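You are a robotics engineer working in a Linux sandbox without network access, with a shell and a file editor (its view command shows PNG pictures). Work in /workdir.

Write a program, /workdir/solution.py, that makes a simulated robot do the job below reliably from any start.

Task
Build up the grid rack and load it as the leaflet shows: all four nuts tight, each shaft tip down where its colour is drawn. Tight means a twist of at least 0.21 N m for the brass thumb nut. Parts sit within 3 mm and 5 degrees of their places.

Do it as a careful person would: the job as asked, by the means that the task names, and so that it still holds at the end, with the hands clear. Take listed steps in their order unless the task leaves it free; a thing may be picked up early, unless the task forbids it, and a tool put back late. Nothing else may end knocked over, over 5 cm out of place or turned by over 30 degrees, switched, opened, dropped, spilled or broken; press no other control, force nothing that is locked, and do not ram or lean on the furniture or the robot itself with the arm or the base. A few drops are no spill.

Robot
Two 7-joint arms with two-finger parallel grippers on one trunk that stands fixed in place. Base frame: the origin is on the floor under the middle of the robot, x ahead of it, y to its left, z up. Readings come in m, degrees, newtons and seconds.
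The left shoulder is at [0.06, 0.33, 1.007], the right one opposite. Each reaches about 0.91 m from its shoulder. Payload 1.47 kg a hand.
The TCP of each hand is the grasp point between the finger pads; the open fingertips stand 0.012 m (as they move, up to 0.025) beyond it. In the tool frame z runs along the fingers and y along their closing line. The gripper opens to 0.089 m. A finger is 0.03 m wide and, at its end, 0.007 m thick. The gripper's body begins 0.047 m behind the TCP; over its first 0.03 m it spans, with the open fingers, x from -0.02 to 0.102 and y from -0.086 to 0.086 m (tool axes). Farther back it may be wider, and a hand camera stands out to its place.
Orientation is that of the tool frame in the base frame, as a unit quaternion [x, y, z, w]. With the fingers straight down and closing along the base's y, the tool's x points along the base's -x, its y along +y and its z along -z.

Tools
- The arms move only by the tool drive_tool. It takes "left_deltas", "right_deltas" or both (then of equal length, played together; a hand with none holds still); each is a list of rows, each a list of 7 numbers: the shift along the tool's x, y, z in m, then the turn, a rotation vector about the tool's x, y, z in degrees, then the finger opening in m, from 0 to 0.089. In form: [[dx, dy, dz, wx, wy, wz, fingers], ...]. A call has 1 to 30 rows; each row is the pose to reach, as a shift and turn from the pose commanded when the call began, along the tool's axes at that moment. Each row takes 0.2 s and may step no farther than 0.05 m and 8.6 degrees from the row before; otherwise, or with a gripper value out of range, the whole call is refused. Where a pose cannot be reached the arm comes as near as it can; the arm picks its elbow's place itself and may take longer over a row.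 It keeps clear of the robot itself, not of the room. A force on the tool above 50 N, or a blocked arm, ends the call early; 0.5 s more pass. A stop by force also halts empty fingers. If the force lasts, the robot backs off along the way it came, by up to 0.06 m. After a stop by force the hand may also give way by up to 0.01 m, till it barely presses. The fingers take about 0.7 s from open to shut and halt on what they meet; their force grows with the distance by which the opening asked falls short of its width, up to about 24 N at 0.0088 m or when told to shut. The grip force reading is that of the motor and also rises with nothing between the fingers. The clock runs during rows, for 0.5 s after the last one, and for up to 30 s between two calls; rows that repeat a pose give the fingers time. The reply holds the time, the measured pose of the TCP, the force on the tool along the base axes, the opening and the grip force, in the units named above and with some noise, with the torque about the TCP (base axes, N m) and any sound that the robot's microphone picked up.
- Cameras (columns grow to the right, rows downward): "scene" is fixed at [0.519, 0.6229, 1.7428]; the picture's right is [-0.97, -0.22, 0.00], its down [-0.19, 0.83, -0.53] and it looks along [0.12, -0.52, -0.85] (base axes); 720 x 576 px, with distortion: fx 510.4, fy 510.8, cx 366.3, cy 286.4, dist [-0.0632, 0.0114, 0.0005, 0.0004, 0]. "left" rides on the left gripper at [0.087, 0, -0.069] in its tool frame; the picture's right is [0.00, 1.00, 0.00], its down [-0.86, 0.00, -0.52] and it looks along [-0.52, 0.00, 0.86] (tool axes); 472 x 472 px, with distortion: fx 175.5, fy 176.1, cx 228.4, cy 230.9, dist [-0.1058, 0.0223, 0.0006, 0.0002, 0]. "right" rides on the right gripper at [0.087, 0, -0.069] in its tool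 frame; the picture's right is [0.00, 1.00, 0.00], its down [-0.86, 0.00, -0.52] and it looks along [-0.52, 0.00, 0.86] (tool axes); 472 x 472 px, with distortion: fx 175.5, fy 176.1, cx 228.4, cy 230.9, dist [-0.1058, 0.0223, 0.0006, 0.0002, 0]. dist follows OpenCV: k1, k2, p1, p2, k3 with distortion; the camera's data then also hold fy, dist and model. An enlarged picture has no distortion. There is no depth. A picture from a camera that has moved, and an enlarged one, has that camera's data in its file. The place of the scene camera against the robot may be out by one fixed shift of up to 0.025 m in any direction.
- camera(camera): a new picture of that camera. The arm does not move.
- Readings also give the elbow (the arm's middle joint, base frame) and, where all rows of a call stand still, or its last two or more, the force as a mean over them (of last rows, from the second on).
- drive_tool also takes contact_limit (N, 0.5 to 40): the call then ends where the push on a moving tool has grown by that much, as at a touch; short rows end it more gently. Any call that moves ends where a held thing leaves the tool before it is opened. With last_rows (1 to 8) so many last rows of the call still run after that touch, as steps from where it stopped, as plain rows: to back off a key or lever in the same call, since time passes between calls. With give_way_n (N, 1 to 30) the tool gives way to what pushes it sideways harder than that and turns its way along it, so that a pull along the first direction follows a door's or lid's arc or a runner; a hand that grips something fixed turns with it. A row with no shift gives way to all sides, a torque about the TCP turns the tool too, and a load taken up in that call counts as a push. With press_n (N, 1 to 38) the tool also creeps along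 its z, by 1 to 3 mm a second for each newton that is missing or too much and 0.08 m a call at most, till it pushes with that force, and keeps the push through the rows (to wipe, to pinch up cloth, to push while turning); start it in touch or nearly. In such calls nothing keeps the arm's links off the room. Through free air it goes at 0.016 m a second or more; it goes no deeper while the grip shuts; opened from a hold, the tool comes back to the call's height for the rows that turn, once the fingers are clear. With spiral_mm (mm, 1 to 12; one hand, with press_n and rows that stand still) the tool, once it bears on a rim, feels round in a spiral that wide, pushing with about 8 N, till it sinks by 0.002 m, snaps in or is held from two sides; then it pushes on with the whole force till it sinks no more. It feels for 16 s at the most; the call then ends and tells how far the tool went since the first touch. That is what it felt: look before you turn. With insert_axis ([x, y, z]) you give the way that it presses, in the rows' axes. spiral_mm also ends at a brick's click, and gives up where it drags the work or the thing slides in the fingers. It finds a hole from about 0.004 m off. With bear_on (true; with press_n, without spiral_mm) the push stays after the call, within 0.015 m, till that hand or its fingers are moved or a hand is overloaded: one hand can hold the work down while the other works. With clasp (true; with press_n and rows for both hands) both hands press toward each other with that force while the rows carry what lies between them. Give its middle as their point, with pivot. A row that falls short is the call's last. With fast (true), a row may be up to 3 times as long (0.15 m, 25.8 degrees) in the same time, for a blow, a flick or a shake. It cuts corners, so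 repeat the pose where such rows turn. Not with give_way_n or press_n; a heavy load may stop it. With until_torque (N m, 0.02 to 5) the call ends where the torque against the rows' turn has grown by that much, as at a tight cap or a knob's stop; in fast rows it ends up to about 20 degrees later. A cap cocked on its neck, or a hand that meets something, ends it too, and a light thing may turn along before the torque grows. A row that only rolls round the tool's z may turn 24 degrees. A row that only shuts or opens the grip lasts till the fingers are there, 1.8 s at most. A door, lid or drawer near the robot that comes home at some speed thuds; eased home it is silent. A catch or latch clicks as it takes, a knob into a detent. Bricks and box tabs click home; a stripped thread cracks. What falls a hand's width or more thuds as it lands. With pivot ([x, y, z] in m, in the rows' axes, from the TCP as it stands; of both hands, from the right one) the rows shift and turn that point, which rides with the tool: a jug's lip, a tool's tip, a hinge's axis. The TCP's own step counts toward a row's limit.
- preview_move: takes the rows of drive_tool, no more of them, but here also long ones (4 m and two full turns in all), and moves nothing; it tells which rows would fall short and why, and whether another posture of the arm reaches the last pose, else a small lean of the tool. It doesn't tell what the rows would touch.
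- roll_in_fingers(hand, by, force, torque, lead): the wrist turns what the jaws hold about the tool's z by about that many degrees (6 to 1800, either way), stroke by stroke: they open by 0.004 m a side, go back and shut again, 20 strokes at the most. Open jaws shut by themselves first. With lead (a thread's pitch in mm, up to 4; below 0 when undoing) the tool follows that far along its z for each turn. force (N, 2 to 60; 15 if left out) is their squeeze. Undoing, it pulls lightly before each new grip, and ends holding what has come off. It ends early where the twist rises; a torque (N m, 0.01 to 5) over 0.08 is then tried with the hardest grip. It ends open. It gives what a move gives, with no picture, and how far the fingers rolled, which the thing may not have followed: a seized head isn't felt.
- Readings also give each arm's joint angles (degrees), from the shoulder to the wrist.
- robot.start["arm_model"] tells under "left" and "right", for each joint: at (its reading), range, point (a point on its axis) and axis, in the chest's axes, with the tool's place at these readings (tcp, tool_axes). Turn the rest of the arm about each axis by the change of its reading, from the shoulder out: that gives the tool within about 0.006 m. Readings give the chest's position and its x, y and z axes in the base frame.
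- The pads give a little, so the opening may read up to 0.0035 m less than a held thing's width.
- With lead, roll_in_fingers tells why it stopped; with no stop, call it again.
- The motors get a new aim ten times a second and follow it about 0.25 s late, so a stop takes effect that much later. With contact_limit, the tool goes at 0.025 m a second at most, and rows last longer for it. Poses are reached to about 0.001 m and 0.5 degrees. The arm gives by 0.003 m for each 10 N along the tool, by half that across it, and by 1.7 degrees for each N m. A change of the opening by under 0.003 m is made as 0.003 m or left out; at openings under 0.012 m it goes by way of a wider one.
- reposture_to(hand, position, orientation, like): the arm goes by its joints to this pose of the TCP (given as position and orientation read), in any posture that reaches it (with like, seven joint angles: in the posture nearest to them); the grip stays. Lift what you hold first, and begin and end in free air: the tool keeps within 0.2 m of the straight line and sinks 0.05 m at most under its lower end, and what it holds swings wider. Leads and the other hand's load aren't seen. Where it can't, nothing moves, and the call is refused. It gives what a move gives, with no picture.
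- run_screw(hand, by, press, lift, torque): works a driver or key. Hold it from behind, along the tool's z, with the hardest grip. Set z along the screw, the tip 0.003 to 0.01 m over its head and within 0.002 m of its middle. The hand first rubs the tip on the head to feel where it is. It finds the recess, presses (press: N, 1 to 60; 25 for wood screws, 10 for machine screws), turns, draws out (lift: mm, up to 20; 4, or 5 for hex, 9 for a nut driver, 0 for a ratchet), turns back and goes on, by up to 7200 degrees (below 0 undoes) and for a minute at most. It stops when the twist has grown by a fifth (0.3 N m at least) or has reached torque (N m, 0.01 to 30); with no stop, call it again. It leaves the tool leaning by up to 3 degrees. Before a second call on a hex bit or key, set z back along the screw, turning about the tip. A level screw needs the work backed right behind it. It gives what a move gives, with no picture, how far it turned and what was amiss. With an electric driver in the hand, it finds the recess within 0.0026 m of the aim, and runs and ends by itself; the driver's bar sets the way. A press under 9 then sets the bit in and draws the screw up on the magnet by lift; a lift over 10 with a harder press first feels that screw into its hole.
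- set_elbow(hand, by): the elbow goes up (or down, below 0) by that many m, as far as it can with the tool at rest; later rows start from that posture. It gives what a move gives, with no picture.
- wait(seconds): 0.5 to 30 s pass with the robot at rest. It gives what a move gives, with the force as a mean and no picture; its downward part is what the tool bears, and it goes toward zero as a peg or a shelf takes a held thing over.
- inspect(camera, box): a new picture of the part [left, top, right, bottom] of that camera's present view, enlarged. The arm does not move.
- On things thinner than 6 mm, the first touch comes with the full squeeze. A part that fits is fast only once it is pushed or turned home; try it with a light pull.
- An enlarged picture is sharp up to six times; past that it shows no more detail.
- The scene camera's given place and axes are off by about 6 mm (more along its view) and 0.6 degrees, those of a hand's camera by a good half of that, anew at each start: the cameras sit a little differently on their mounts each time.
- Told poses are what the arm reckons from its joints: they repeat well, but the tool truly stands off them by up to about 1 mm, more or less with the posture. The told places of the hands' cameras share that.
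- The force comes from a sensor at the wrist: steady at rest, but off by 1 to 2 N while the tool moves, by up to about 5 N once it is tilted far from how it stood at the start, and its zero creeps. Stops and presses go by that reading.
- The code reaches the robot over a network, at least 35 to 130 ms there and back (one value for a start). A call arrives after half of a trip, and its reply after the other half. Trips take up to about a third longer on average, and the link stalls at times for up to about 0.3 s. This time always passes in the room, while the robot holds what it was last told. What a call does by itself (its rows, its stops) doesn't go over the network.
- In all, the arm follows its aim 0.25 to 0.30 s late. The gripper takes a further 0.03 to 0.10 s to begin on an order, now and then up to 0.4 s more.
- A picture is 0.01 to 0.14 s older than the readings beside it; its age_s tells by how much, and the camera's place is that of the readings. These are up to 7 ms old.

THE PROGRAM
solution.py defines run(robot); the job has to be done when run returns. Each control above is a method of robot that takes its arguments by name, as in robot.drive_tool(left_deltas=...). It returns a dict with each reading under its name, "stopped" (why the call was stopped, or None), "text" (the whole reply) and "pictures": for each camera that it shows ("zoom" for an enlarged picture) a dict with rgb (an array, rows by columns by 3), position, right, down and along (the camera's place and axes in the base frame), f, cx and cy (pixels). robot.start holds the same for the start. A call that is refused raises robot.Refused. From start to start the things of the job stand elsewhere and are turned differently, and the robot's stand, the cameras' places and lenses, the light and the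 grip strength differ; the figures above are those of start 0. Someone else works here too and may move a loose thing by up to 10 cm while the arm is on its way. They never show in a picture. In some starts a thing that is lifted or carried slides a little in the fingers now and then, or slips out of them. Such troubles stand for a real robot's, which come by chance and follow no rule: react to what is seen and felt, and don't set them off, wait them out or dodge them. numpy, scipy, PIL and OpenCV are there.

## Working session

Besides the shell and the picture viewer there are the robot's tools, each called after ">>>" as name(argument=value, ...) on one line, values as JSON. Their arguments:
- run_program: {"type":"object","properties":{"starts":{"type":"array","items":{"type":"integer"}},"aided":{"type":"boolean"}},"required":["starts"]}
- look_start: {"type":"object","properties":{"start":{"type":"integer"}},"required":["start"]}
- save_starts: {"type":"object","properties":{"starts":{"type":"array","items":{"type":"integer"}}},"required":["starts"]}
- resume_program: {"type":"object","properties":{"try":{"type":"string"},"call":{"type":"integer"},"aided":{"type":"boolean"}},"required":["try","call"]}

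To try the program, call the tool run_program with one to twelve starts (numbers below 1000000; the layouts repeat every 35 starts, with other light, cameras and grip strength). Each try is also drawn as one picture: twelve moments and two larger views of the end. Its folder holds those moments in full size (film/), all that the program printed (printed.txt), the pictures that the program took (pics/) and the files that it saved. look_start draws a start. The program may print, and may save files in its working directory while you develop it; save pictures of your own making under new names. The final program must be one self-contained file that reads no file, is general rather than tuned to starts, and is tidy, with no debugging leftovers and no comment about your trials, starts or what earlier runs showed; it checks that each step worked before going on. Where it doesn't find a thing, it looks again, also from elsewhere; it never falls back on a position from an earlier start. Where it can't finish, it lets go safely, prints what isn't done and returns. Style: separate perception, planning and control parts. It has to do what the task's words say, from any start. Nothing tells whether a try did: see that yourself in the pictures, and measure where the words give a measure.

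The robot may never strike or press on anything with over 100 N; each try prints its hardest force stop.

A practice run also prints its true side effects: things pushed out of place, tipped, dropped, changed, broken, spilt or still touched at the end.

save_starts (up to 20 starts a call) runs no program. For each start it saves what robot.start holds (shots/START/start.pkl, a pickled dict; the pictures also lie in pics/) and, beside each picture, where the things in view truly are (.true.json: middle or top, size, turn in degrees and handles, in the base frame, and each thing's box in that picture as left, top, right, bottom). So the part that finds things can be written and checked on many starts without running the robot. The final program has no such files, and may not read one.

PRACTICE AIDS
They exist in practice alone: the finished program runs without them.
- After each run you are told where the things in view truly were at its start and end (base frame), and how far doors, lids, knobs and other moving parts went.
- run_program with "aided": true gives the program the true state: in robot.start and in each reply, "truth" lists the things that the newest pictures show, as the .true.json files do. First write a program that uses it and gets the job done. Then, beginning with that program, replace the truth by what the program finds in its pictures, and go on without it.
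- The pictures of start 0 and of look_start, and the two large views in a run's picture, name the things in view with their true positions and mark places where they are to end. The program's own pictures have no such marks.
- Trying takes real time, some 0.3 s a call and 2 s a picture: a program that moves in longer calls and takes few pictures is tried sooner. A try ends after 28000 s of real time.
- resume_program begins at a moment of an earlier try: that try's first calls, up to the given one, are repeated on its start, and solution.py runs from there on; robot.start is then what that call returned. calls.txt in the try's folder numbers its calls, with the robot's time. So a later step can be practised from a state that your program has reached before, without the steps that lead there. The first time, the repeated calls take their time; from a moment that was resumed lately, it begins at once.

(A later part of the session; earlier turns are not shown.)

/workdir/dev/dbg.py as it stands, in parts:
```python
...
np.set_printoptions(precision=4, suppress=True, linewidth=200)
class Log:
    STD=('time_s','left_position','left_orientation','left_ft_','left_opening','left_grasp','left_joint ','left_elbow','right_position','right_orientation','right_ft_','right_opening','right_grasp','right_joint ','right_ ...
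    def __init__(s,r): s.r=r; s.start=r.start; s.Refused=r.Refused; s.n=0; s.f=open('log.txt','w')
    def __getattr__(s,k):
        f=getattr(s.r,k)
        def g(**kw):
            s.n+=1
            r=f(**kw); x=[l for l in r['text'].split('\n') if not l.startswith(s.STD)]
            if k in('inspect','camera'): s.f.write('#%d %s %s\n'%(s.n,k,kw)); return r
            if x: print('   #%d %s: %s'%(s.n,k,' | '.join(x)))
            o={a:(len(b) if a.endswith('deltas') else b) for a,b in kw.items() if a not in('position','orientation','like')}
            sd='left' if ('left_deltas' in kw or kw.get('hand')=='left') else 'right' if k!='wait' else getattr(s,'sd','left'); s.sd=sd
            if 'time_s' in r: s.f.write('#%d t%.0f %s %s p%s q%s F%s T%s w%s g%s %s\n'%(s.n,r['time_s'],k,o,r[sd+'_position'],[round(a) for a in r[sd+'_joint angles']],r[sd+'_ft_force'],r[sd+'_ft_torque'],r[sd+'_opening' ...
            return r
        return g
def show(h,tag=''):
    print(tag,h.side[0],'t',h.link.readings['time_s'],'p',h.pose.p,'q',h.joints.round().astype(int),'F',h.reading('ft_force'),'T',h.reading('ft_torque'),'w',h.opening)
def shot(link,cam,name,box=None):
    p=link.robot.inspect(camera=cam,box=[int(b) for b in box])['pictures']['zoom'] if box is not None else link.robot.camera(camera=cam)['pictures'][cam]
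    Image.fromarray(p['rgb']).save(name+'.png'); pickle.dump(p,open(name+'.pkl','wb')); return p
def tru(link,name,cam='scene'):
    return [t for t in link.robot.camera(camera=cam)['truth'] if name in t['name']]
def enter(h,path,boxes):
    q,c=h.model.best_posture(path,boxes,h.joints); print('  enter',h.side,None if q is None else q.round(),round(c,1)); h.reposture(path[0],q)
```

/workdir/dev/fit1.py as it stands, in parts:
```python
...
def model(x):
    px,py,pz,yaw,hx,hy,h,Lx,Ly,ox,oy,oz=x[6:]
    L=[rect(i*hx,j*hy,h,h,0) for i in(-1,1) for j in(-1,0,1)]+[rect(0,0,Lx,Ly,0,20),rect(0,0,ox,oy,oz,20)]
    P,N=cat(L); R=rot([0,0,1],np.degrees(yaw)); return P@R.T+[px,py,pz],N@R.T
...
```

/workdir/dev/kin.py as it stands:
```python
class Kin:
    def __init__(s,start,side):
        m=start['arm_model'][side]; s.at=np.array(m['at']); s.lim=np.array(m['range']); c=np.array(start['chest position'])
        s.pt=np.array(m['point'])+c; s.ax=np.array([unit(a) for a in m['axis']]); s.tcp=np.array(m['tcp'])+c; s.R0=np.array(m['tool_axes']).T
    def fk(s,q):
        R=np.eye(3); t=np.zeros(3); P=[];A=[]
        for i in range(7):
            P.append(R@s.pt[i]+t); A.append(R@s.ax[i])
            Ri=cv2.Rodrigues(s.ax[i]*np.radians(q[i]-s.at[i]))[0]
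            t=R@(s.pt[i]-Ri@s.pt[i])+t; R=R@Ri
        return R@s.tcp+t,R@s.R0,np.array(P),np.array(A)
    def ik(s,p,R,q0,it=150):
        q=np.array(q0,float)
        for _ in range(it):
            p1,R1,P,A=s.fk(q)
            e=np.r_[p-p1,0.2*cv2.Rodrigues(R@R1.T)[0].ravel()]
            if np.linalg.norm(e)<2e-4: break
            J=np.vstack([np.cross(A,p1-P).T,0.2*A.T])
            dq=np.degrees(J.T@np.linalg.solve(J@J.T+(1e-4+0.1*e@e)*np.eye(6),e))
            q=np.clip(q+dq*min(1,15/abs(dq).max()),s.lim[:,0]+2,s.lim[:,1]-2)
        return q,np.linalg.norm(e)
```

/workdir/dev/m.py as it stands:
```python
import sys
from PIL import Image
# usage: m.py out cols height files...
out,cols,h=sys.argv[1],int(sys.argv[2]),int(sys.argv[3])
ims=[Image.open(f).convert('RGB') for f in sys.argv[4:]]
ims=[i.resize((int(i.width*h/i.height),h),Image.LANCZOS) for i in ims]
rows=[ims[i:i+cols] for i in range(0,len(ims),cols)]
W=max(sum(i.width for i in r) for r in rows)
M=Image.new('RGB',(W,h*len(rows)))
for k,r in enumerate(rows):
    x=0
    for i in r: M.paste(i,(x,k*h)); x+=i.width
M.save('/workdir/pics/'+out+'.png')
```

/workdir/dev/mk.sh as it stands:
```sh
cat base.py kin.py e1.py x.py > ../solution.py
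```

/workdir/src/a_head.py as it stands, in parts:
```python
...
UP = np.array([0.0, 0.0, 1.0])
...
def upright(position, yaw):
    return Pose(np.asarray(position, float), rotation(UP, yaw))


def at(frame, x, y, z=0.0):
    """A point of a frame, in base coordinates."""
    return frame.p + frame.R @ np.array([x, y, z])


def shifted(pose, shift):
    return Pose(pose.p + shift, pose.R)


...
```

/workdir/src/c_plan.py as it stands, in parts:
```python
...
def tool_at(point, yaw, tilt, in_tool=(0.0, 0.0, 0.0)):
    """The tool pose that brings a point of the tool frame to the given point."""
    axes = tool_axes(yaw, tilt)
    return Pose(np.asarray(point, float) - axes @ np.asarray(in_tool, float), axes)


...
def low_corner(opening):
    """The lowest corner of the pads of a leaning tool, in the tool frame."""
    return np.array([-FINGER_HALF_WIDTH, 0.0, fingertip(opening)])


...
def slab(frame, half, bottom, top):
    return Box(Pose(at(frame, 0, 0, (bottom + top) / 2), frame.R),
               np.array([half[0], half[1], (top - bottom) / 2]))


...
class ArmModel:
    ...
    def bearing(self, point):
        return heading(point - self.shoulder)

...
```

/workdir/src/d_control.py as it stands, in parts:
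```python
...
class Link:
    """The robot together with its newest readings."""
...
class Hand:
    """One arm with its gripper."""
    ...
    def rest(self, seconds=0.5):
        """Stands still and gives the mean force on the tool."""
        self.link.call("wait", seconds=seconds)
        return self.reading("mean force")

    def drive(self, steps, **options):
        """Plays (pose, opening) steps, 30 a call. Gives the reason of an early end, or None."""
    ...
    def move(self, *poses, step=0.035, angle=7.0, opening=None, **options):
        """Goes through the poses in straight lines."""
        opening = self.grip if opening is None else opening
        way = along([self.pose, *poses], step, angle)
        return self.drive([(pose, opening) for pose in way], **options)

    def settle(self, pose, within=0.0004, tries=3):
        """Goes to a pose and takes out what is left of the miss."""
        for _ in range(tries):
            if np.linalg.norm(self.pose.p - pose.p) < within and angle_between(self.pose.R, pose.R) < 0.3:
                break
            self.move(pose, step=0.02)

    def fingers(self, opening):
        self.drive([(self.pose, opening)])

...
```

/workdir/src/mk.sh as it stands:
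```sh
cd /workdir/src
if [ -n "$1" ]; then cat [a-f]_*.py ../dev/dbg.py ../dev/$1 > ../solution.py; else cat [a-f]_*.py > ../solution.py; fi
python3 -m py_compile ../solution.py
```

```bash
cd /workdir/runs; ls; for d in $(ls -d 00[7-9]*); do echo == $d; grep -v '^  enter' $d/printed.txt | cut -c1-210| tail -16; done
```

```text
002_start0
003_start0
004_start0
005_start0
006_start0
007_start2
007_start3
007_start35
== 007_start2
in l t 89.1 p [0.6457 0.1991 0.8714] q [ 17  23  -5 136  -3 -30   4] F [ 0.8 -0.5 -0.5] T [0.01 0.   0.03] w 0.0227
grip l t 104.1 p [0.6855 0.45   0.7722] q [-12  37   2 108  13  14 -23] F [-2.4  0.4  0.7] T [ 0.02  0.11 -0.02] w 0.0501
up l t 108.6 p [0.6854 0.4506 0.9337] q [-11  20  -1 105   9  34 -18] F [ 0.2 -0.5 -9.2] T [0.44 0.43 0.04] w 0.0501
[{'name': 'grid plate', 'centre': [0.731, 0.411, 0.925], 'size': [0.27, 0.18, 0.003], 'yaw': -90.0, 'tilt': 1, 'foot_top_z': [0.922, 0.928]}]
over l t 113.2 p [0.6751 0.1196 0.9325] q [ 20  23   0 100 -12  37  29] F [ 0.3 -0.3 -8.9] T [0.4  0.45 0.01] w 0.0501
[{'name': 'grid plate', 'centre': [0.72, 0.079, 0.924], 'size': [0.27, 0.18, 0.003], 'yaw': -90.0, 'tilt': 0, 'foot_top_z': [0.922, 0.926]}]
back l t 117.5 p [0.6855 0.4496 0.9336] q [-11  20  -1 105   8  34 -17] F [ 0.  -0.7 -9. ] T [0.47 0.42 0.04] w 0.0501
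over l t 121.8 p [0.6749 0.1196 0.9335] q [ 20  23   0 100 -12  38  29] F [ 0.1 -0.3 -8.7] T [0.4  0.43 0.02] w 0.0501
[{'name': 'grid plate', 'centre': [0.719, 0.079, 0.924], 'size': [0.27, 0.18, 0.003], 'yaw': -90.0, 'tilt': 0, 'foot_top_z': [0.922, 0.927]}]
back l t 126.0 p [0.6851 0.4487 0.9325] q [-11  20   0 105   8  34 -17] F [ 0.3  0.3 -8.5] T [0.33 0.38 0.  ] w 0.0501
over l t 132.9 p [0.6759 0.1196 0.9216] q [ 21  24   0 100 -13  36  30] F [ 0.  -0.4 -8.8] T [0.41 0.43 0.02] w 0.0501
[{'name': 'grid plate', 'centre': [0.721, 0.08, 0.912], 'size': [0.27, 0.18, 0.003], 'yaw': -90.0, 'tilt': 0, 'foot_top_z': [0.91, 0.915]}]
   #67 drive_tool: stopped in row 7 (left hand): the force on the tool changed by as much as was asked; the commanded pose now lies on the row's line, as far along as the tool got
down l t 135.5 p [0.6758 0.1191 0.8974] q [ 21  26   0 102 -13  32  30] F [ 0.2 -0.4 -6.7] T [0.38 0.54 0.03] w 0.0501
[{'name': 'grid plate', 'centre': [0.721, 0.079, 0.889], 'size': [0.27, 0.18, 0.003], 'yaw': -90.0, 'tilt': 0, 'foot_top_z': [0.887, 0.891]}]
162.19051146507263
== 007_start3
back l t 116.0 p [0.6857 0.4494 0.934 ] q [-12  20   0 104   7  34 -17] F [ 0.1  0.4 -8.8] T [ 0.3   0.44 -0.02] w 0.0493
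over l t 120.0 p [0.6777 0.1386 0.9328] q [ 18  22   0 100 -12  37  27] F [-1.  21.2 -6.1] T [ 0.32  0.51 -0.84] w 0.0493
[{'name': 'grid plate', 'centre': [0.724, 0.099, 0.92], 'size': [0.27, 0.18, 0.003], 'yaw': -90.0, 'tilt': 5, 'foot_top_z': [0.906, 0.935]}]
back l t 124.0 p [0.6806 0.431  0.9299] q [-10  18   0 108   8  32 -15] F [-0.3  0.  -8.6] T [0.36 0.41 0.01] w 0.0493
   #59 drive_tool: stops so far: 1, the hardest at 53 N | stopped in row 7 (left hand): the force on the tool passed its limit at 53 N (the readings are from after the stop); the commanded pose is now the measu
   #60 drive_tool: stops so far: 1, the hardest at 53 N
   #61 drive_tool: stops so far: 1, the hardest at 53 N
   #62 drive_tool: stops so far: 1, the hardest at 53 N
over l t 133.3 p [0.6762 0.1201 0.92  ] q [ 20  24   0 100 -13  35  30] F [-0.4  0.3  0.1] T [-0.05 -0.05 -0.01] w 0.0
[{'name': 'grid plate', 'centre': [0.727, 0.352, 0.767], 'size': [0.27, 0.18, 0.003], 'yaw': -90.0, 'tilt': 2, 'foot_top_z': [0.761, 0.773]}]
   #65 drive_tool: stops so far: 1, the hardest at 53 N
down l t 135.6 p [0.676 0.12  0.889] q [ 21  26  -1 102 -14  32  31] F [-0.3  0.2  0.2] T [-0.04 -0.03 -0.01] w 0.0
[{'name': 'grid plate', 'centre': [0.727, 0.352, 0.767], 'size': [0.27, 0.18, 0.003], 'yaw': -90.0, 'tilt': 2, 'foot_top_z': [0.761, 0.773]}]
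   #67 drive_tool: stops so far: 1, the hardest at 53 N
   #68 drive_tool: stops so far: 1, the hardest at 53 N
164.0242202281952
== 007_start35
in l t 90.5 p [0.6458 0.1997 0.8719] q [ 18  23  -7 136  -4 -30   5] F [ 0.9 -0.6  0.4] T [-0.03  0.22 -0.08] w 0.0229
grip l t 103.7 p [0.6857 0.4496 0.7736] q [-12  36   2 108  12  14 -22] F [-1.5  1.2  1.5] T [-0.14  0.32 -0.25] w 0.05
up l t 108.6 p [0.6856 0.4494 0.9331] q [-12  20   0 105   8  34 -17] F [ 0.9  0.  -9.1] T [ 0.39  0.55 -0.01] w 0.05
[{'name': 'grid plate', 'centre': [0.731, 0.41, 0.923], 'size': [0.27, 0.18, 0.003], 'yaw': -90.0, 'tilt': 1, 'foot_top_z': [0.921, 0.926]}]
over l t 112.8 p [0.6744 0.1206 0.932 ] q [ 20  23   0 100 -13  37  29] F [ 0.9  0.  -8.9] T [0.41 0.5  0.01] w 0.05
[{'name': 'grid plate', 'centre': [0.719, 0.08, 0.922], 'size': [0.27, 0.18, 0.003], 'yaw': -90.0, 'tilt': 0, 'foot_top_z': [0.92, 0.925]}]
back l t 117.8 p [0.6847 0.4488 0.9349] q [-11  20  -1 105   7  34 -17] F [ 0.6  0.  -8.5] T [ 0.3   0.55 -0.05] w 0.05
over l t 121.9 p [0.6758 0.1208 0.9342] q [ 20  23   0 100 -12  37  29] F [ 0.9  0.6 -8.7] T [ 0.31  0.54 -0.02] w 0.05
[{'name': 'grid plate', 'centre': [0.721, 0.081, 0.924], 'size': [0.27, 0.18, 0.003], 'yaw': -90.0, 'tilt': 0, 'foot_top_z': [0.922, 0.927]}]
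back l t 126.1 p [0.6844 0.4487 0.9329] q [-11  20   0 105   7  34 -16] F [ 1.2  0.2 -8. ] T [ 0.34  0.61 -0.01] w 0.05
over l t 132.9 p [0.6759 0.12   0.9216] q [ 20  24   0 100 -13  37  30] F [ 1.3  0.3 -7.5] T [0.34 0.6  0.  ] w 0.05
[{'name': 'grid plate', 'centre': [0.721, 0.081, 0.911], 'size': [0.27, 0.18, 0.003], 'yaw': -90.0, 'tilt': 0, 'foot_top_z': [0.909, 0.913]}]
   #68 drive_tool: stopped in row 7 (left hand): the force on the tool changed by as much as was asked; the commanded pose now lies on the row's line, as far along as the tool got
down l t 135.5 p [0.6744 0.1192 0.899 ] q [ 20  25   0 102 -14  32  30] F [ 0.9  0.5 -5.9] T [ 0.05  0.65 -0.03] w 0.05
[{'name': 'grid plate', 'centre': [0.72, 0.079, 0.889], 'size': [0.27, 0.18, 0.003], 'yaw': -90.0, 'tilt': 0, 'foot_top_z': [0.887, 0.89]}]
164.94636583328247
```

```bash
cd /workdir/dev
python3 - <<'EOF'
s=open('dbg.py').read()
s=s.replace("            if x: print('   #%d %s: %s'%(s.n,k,' | '.join(x)))\n","")
s=s.replace("s.f=open('log.txt','w')","s.f=LOGF")
s=s.replace("class Log:","LOGF=open('log.txt','w')\ndef dbg(*a): print(*a,file=LOGF,flush=True)\nclass Log:")
s=s.replace("    print(tag,","    dbg(tag,").replace("; print('  enter'","; dbg('  enter'")
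s=s.replace("x=[l for l in r['text'].split('\\n') if not l.startswith(s.STD)]","x=[l.replace('the force on the tool changed by as much as was asked; the commanded pose now lies on the row\\'s line, as far along as the tool got','CONTACT') for l in r['text'].split('\\n') if not l.startswith(s.STD)]")
open('dbg.py','w').write(s)
EOF
cat > x2.py <<'EOF'
def run(robot):
    link=Link(Log(robot)); L,R=Hand(link,'left'),Hand(link,'right')
    C=np.array([0.72,0.08,0.78]); W=[slab(upright([1,0,0.74],0),(2,2),-0.1,0)]
    def nut(tag):
        n=tru(link,'nut','left'); n.sort(key=lambda t:-t['centre'][2]); dbg('>>',tag,n[0]['centre'],n[0]['yaw'],n[0]['tilt'],n[0]['foot_top_z'])
    th=47; lc=low_corner(0.028)
    c=np.array([0.563,0.199,0.7425]); g=tool_at(c,L.model.bearing(c),th,lc)
    L.move(shifted(L.pose,UP*0.05+[-0.1,0,0]),opening=0.05)
    enter(L,[shifted(g,UP*0.25),g],W); L.move(shifted(g,UP*0.03)); L.settle(shifted(g,UP*0.01)); L.move(g,step=0.005,contact_limit=4); shot(link,'left','n0',[170,260,290,380]); L.fingers(0); shot(link,'left','n1',[170,260,290,380])
    L.move(shifted(g,UP*0.22)); L.rest(); nut('held'); shot(link,'left','n2',[190,280,270,360])
    s=C+[0.074,0.119,0.126+0.0025]; b=L.model.bearing(s); H=35
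    P=lambda d,dz=0: tool_at(s+UP*dz,b+d,th,lc)
    enter(L,[P(H,0.05),P(H),P(0),P(-H),P(0),P(H)],W); L.move(P(H,0.006)); L.settle(P(H,0.005)); nut('over'); shot(link,'left','n3',[190,280,270,360]); dbg(L.rest())
    L.move(P(H,-0.01),step=0.002,contact_limit=4); dbg(L.rest()); nut('touch'); shot(link,'left','n4',[190,280,270,360])
    for k in range(8):
        dz=at(L.pose,*lc)[2]-s[2]; dbg('dz',dz)
        L.drive([(P(d,dz-0.00125*(H-d)/360),0) for d in np.linspace(H,-H,10)[1:]]); dbg(L.rest()); nut('stroke')
        L.fingers(0.036); nut('open'); dz=at(L.pose,*lc)[2]-s[2]
        L.drive([(P(d,dz),0.036) for d in np.linspace(-H,H,10)[1:]]); L.fingers(0); nut('shut')
        shot(link,'left','s%d'%k,[190,280,270,360])
EOF
sh ../src/mk.sh x2.py
```

```text
(no output)
```

>>> resume_program(try="007_start2", call=70, aided=true)

```text
start 2: the program crashed; ended at 155 s after 15 calls; force stops 0; side effects: grid nut is still touched; picture: runs/008_start2/film.png
truly, at the start (base frame, m): grid plate middle [0.73, 0.41, 0.763], turned -90.0 degrees; tall spacer middle [0.582, 0.487, 0.799], turned -90.0 degrees; tall spacer middle [0.582, 0.422, 0.799], turned -90.0 degrees; tall spacer middle [0.582, 0.357, 0.799], turned -90.0 degrees; tall spacer middle [0.582, 0.292, 0.799], turned -90.0 degrees; red banded shaft middle [0.66, -0.14, 0.78], turned 0.0 degrees; blue banded shaft middle [0.66, -0.198, 0.78], turned 0.0 degrees; blue banded shaft middle [0.66, -0.256, 0.78], turned 0.0 degrees; red banded shaft middle [0.66, -0.314, 0.78], turned 0.0 degrees; blue banded shaft middle [0.66, -0.372, 0.78], turned 0.0 degrees; red banded shaft middle [0.66, -0.43, 0.78], turned 0.0 degrees; brass thumb nut middle [0.58, 0.055, 0.747],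 turned -98.0 degrees; brass thumb nut middle [0.563, 0.199, 0.747], turned -115.0 degrees; brass thumb nut middle [0.583, 0.25, 0.747], turned -79.0 degrees; brass thumb nut middle [0.572, -0.026, 0.747], turned -33.0 degrees
truly, at the end (base frame, m): grid plate middle [0.721, 0.08, 0.888], turned -90.0 degrees; tall spacer middle [0.646, 0.2, 0.834], turned -119.0 degrees; tall spacer middle [0.646, -0.04, 0.834], turned -132.0 degrees; tall spacer middle [0.794, 0.199, 0.834], turned -103.0 degrees; tall spacer middle [0.793, -0.039, 0.834], turned -112.0 degrees; red banded shaft middle [0.66, -0.14, 0.78], turned 0.0 degrees; blue banded shaft middle [0.66, -0.198, 0.78], turned 0.0 degrees; blue banded shaft middle [0.66, -0.256, 0.78], turned 0.0 degrees; red banded shaft middle [0.66, -0.314, 0.78], turned 0.0 degrees; blue banded shaft middle [0.66, -0.372, 0.78], turned 0.0 degrees; red banded shaft middle [0.66, -0.43, 0.78], turned 0.0 degrees; brass thumb nut middle [0.58, 0.055, 0.747], turned -98.0 degrees; brass thumb nut middle [0.562, 0.198, 0.968], turned -115.0 degrees; brass thumb nut middle [0.583, 0.25, 0.747], turned -79.0 degrees; brass thumb nut middle [0.572, -0.026, 0.747], turned -33.0 degrees
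Traceback (most recent call last):
  File "solution.py", line 337, in call
    reply = getattr(self.robot, control)(**arguments)
  File "solution.py", line 429, in g
    r=f(**kw); x=[l.replace('the force on the tool changed by as much as was asked; the commanded pose now lies on the row\'s line, as far along as the tool got','CONTACT') for l in r['text'].split('\n') if not l.startswith(s.STD)]
Refused: it found no way there; nothing moved

The above exception was the direct cause of the following exception:

Traceback (most recent call last):
  File "solution.py", line 457, in run
    enter(L,[P(H,0.05),P(H),P(0),P(-H),P(0),P(H)],W); L.move(P(H,0.006)); L.settle(P(H,0.005)); nut('over'); shot(link,'left','n3',[190,280,270,360]); dbg(L.rest())
    ~~~~~^^^^^^^^^^^^^^^^^^^^^^^^^^^^^^^^^^^^^^^^^^^
  File "solution.py", line 444, in enter
    q,c=h.model.best_posture(path,boxes,h.joints); dbg('  enter',h.side,None if q is None else q.round(),round(c,1)); h.reposture(path[0],q)
                                                                                                                      ~~~~~~~~~~~^^^^^^^^^^^
  File "solution.py", line 413, in reposture
    self.link.call("reposture_to", hand=self.side, position=pose.p.tolist(),
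    ~~~~~~~~~~~~~~^^^^^^^^^^^^^^^^^^^^^^^^^^^^^^^^^^^^^^^^^^^^^^^^^^^^^^^^^^
  File "solution.py", line 339, in call
    raise Failure(f"{control} was refused: {refusal}") from refusal
<run_path>.Failure: reposture_to was refused: it found no way there; nothing moved
```

```bash
cd /workdir/runs/008*; grep -vE 'inspect|camera|wait' log.txt | cut -c1-200 | sed 's/drive_tool//; s/left_deltas/n/; s/, / /g' | head -75; python3 ../../dev/m.py a 4 330 n0.png n1.png n2.png n3.png n4.png s0.png s3.png s7.png
```

```text
#1 t141  {'n': 4} p[0.5755 0.1193 1.0273] q[23 1 2 113 -12 47 32] F[0.0 0.0 -0.1] T[0.0 0.0 0.01] w0.0497 g0.0 
  enter left [ 15. -15.  -0. 147.  -0.   1.   0.] 1.5
#2 t143 reposture_to {'hand': 'left'} p[0.5563 0.2009 1.0207] q[15 -15 0 147 0 2 0] F[0.2 -0.4 0.2] T[0.06 0.05 0.05] w0.0497 g0.0 
#3 t145  {'n': 7} p[0.5549 0.2013 0.8] q[14 26 1 150 1 -42 -1] F[0.4 -0.1 0.4] T[0.03 0.07 0.02] w0.0497 g0.0 
#4 t146  {'n': 1} p[0.5555 0.2015 0.7801] q[14 30 1 148 1 -45 -1] F[0.6 -0.3 0.3] T[0.06 0.11 0.03] w0.0497 g0.0 
#5 t147  {'n': 1} p[0.5554 0.2014 0.7812] q[14 30 1 148 1 -45 -1] F[0.5 -0.1 0.3] T[0.02 0.08 0.0] w0.0497 g0.0 
#6 t148  {'n': 1} p[0.5546 0.2004 0.7797] q[14 31 1 148 1 -46 -1] F[0.3 -0.3 -0.2] T[0.04 0.0 0.03] w0.0497 g0.0 
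#7 t149  {'n': 2 'contact_limit': 4} p[0.5562 0.2011 0.7705] q[14 33 1 147 1 -47 -1] F[0.5 -0.5 0.0] T[0.06 0.06 0.05] w0.0497 g0.1 
#9 t151  {'n': 1} p[0.5562 0.2012 0.7704] q[13 32 1 147 0 -47 0] F[0.6 -0.2 0.2] T[0.05 0.09 0.03] w0.0276 g28.1 
#11 t153  {'n': 7} p[0.5546 0.2006 0.9908] q[13 -12 2 150 2 -5 -2] F[0.2 -0.3 -0.6] T[0.04 0.01 0.03] w0.0276 g27.9 
>> held [0.562 0.198 0.968] -115.0 1 [0.96 0.975]
  enter left [ 56.  45. -55.  88.   6.  26.  43.] 3.2Traceback (most recent call last):
  File "/workdir/runs/008_start2/../../dev/m.py", line 5, in <module>
    ims=[Image.open(f).convert('RGB') for f in sys.argv[4:]]
         ~~~~~~~~~~^^^
    fp = builtins.open(filename, "rb")
FileNotFoundError: [Errno 2] No such file or directory: 'n3.png'
```

View /workdir/pics/a.png

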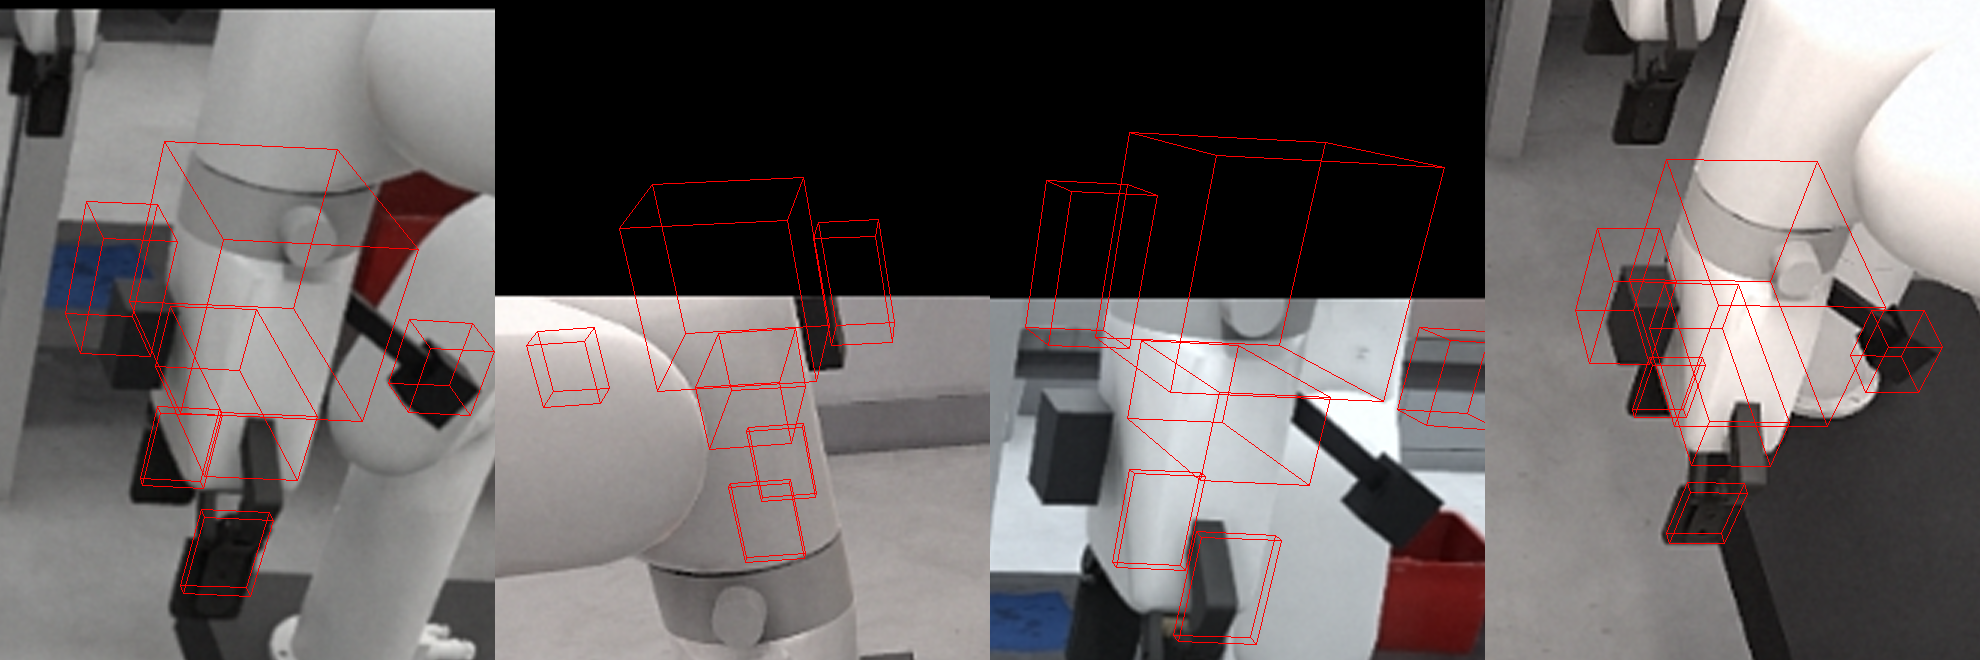

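```bash
cd /workdir; ls -la src dev; cat src/mk.sh; cat src/a_head.py
```

```text
dev:
total 76
drwxr-xr-x 2 agent agent 4096 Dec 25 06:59 .
drwxr-xr-x 9 agent agent 4096 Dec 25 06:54 ..
-rw-r--r-- 1 agent agent 2756 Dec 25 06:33 base.py
-rw-r--r-- 1 agent agent 2314 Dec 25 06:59 dbg.py
-rw-r--r-- 1 agent agent 2358 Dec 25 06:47 e1.py
-rw-r--r-- 1 agent agent 1307 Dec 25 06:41 fit1.py
-rw-r--r-- 1 agent agent 1069 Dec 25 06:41 fit2.py
-rw-r--r-- 1 agent agent 1262 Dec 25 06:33 geo.py
-rw-r--r-- 1 agent agent 1326 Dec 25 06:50 iktest.py
-rw-r--r-- 1 agent agent 1095 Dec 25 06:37 kin.py
-rw-r--r-- 1 agent agent  509 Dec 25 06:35 m.py
-rw-r--r-- 1 agent agent   47 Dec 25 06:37 mk.sh
-rw-r--r-- 1 agent agent 1704 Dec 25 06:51 ov.py
-rw-r--r-- 1 agent agent  828 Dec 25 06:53 tk.py
-rw-r--r-- 1 agent agent 2226 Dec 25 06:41 vis.py
-rw-r--r-- 1 agent agent  474 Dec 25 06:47 x.py
-rw-r--r-- 1 agent agent  272 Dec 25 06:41 x0.npy
-rw-r--r-- 1 agent agent 1984 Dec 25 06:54 x1.py
-rw-r--r-- 1 agent agent 1616 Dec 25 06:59 x2.py

src:
total 32
drwxr-xr-x 2 agent agent 4096 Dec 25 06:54 .
drwxr-xr-x 9 agent agent 4096 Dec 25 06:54 ..
-rw-r--r-- 1 agent agent 3598 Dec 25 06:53 a_head.py
-rw-r--r-- 1 agent agent 9675 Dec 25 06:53 c_plan.py
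-rw-r--r-- 1 agent agent 3640 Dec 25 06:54 d_control.py
-rw-r--r-- 1 agent agent  172 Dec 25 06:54 mk.sh
cd /workdir/src
if [ -n "$1" ]; then cat [a-f]_*.py ../dev/dbg.py ../dev/$1 > ../solution.py; else cat [a-f]_*.py > ../solution.py; fi
python3 -m py_compile ../solution.py
"""Builds the grid rack and loads it as the leaflet shows.

The file has four parts: perception (pictures to places), planning (places to
tool poses and arm postures), control (poses to robot calls) and the job.
Lengths are in metres, angles in degrees, forces in newtons.
"""
import itertools
from collections import namedtuple

import cv2
import numpy as np
from scipy.optimize import least_squares
from scipy.spatial.transform import Rotation

# ---------------------------------------------------------------------------
# Sizes of the parts. The rack's frame has its origin in the middle of the
# lower plate's top face, x toward the back row and y to the left.
# ---------------------------------------------------------------------------
PLATE_HALF = (0.090, 0.135)
PLATE_THICKNESS = 0.003
CELLS = [(i * 0.0413, j * 0.0792) for i in (1, -1) for j in (1, 0, -1)]
CORNERS = [(i * 0.074, j * 0.119) for i in (1, -1) for j in (-1, 1)]
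SQUARE_HALF = 0.0143
CELL_RADIUS = 0.0223
CORNER_HOLE_RADIUS = 0.0052
NEST_HALF = (0.100, 0.165)
NEST_DEPTH = 0.034
TABLE_DEPTH = 0.040
STUD_RADIUS = 0.004
STUD_HEIGHT = 0.126
SPACER_RADIUS = 0.0113
SPACER_BORE_RADIUS = 0.0055
SPACER_LENGTH = 0.106
DECK_HEIGHT = SPACER_LENGTH + PLATE_THICKNESS
NUT_RADIUS = 0.014
NUT_HEIGHT = 0.015
THREAD_PITCH = 0.00125
SHAFT_LENGTH = 0.180
HEAD_RADIUS = 0.022
HEAD_LENGTH = 0.044
BODY_RADIUS = 0.016

# The hand, in the tool frame.
FINGER_HALF_WIDTH = 0.015
FULL_OPENING = 0.089
CAMERA_IN_TOOL = np.array([0.087, 0.0, -0.069])

SIDES = ("left", "right")
UP = np.array([0.0, 0.0, 1.0])

Pose = namedtuple("Pose", "p R")


class Failure(Exception):
    """A step could not be done."""


def unit(vector):
    vector = np.asarray(vector, float)
    return vector / np.linalg.norm(vector)


def rotation(axis, degrees):
    return Rotation.from_rotvec(unit(axis) * np.radians(degrees)).as_matrix()


def heading(vector):
    return np.degrees(np.arctan2(vector[1], vector[0]))


def level(yaw):
    """The level unit vector with this heading."""
    return np.array([np.cos(np.radians(yaw)), np.sin(np.radians(yaw)), 0.0])


def wrapped(degrees, period=360.0):
    return (degrees + period / 2) % period - period / 2


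def angle_between(first, second):
    return np.degrees(Rotation.from_matrix(first.T @ second).magnitude())


def upright(position, yaw):
    return Pose(np.asarray(position, float), rotation(UP, yaw))


def at(frame, x, y, z=0.0):
    """A point of a frame, in base coordinates."""
    return frame.p + frame.R @ np.array([x, y, z])


def shifted(pose, shift):
    return Pose(pose.p + shift, pose.R)


def turned(pose, centre, axis, degrees):
    turn = rotation(axis, degrees)
    return Pose(centre + turn @ (pose.p - centre), turn @ pose.R)


def compose(first, second):
    return Pose(first.p + first.R @ second.p, first.R @ second.R)


def inverse(pose):
    return Pose(-pose.R.T @ pose.p, pose.R.T)


def between(start, end, step, angle):
    """Poses that lead from start to end in even steps, without the start."""
    turn = Rotation.from_matrix(start.R.T @ end.R).as_rotvec()
    count = max(np.linalg.norm(end.p - start.p) / step, np.degrees(np.linalg.norm(turn)) / angle)
    count = max(1, int(np.ceil(count)))
    return [Pose(start.p + (end.p - start.p) * k / count,
                 start.R @ Rotation.from_rotvec(turn * k / count).as_matrix())
            for k in range(1, count + 1)]


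def along(poses, step, angle):
    """The way through the poses in even steps, without the first pose."""
    return [pose for a, b in zip(poses, poses[1:]) for pose in between(a, b, step, angle)]
```

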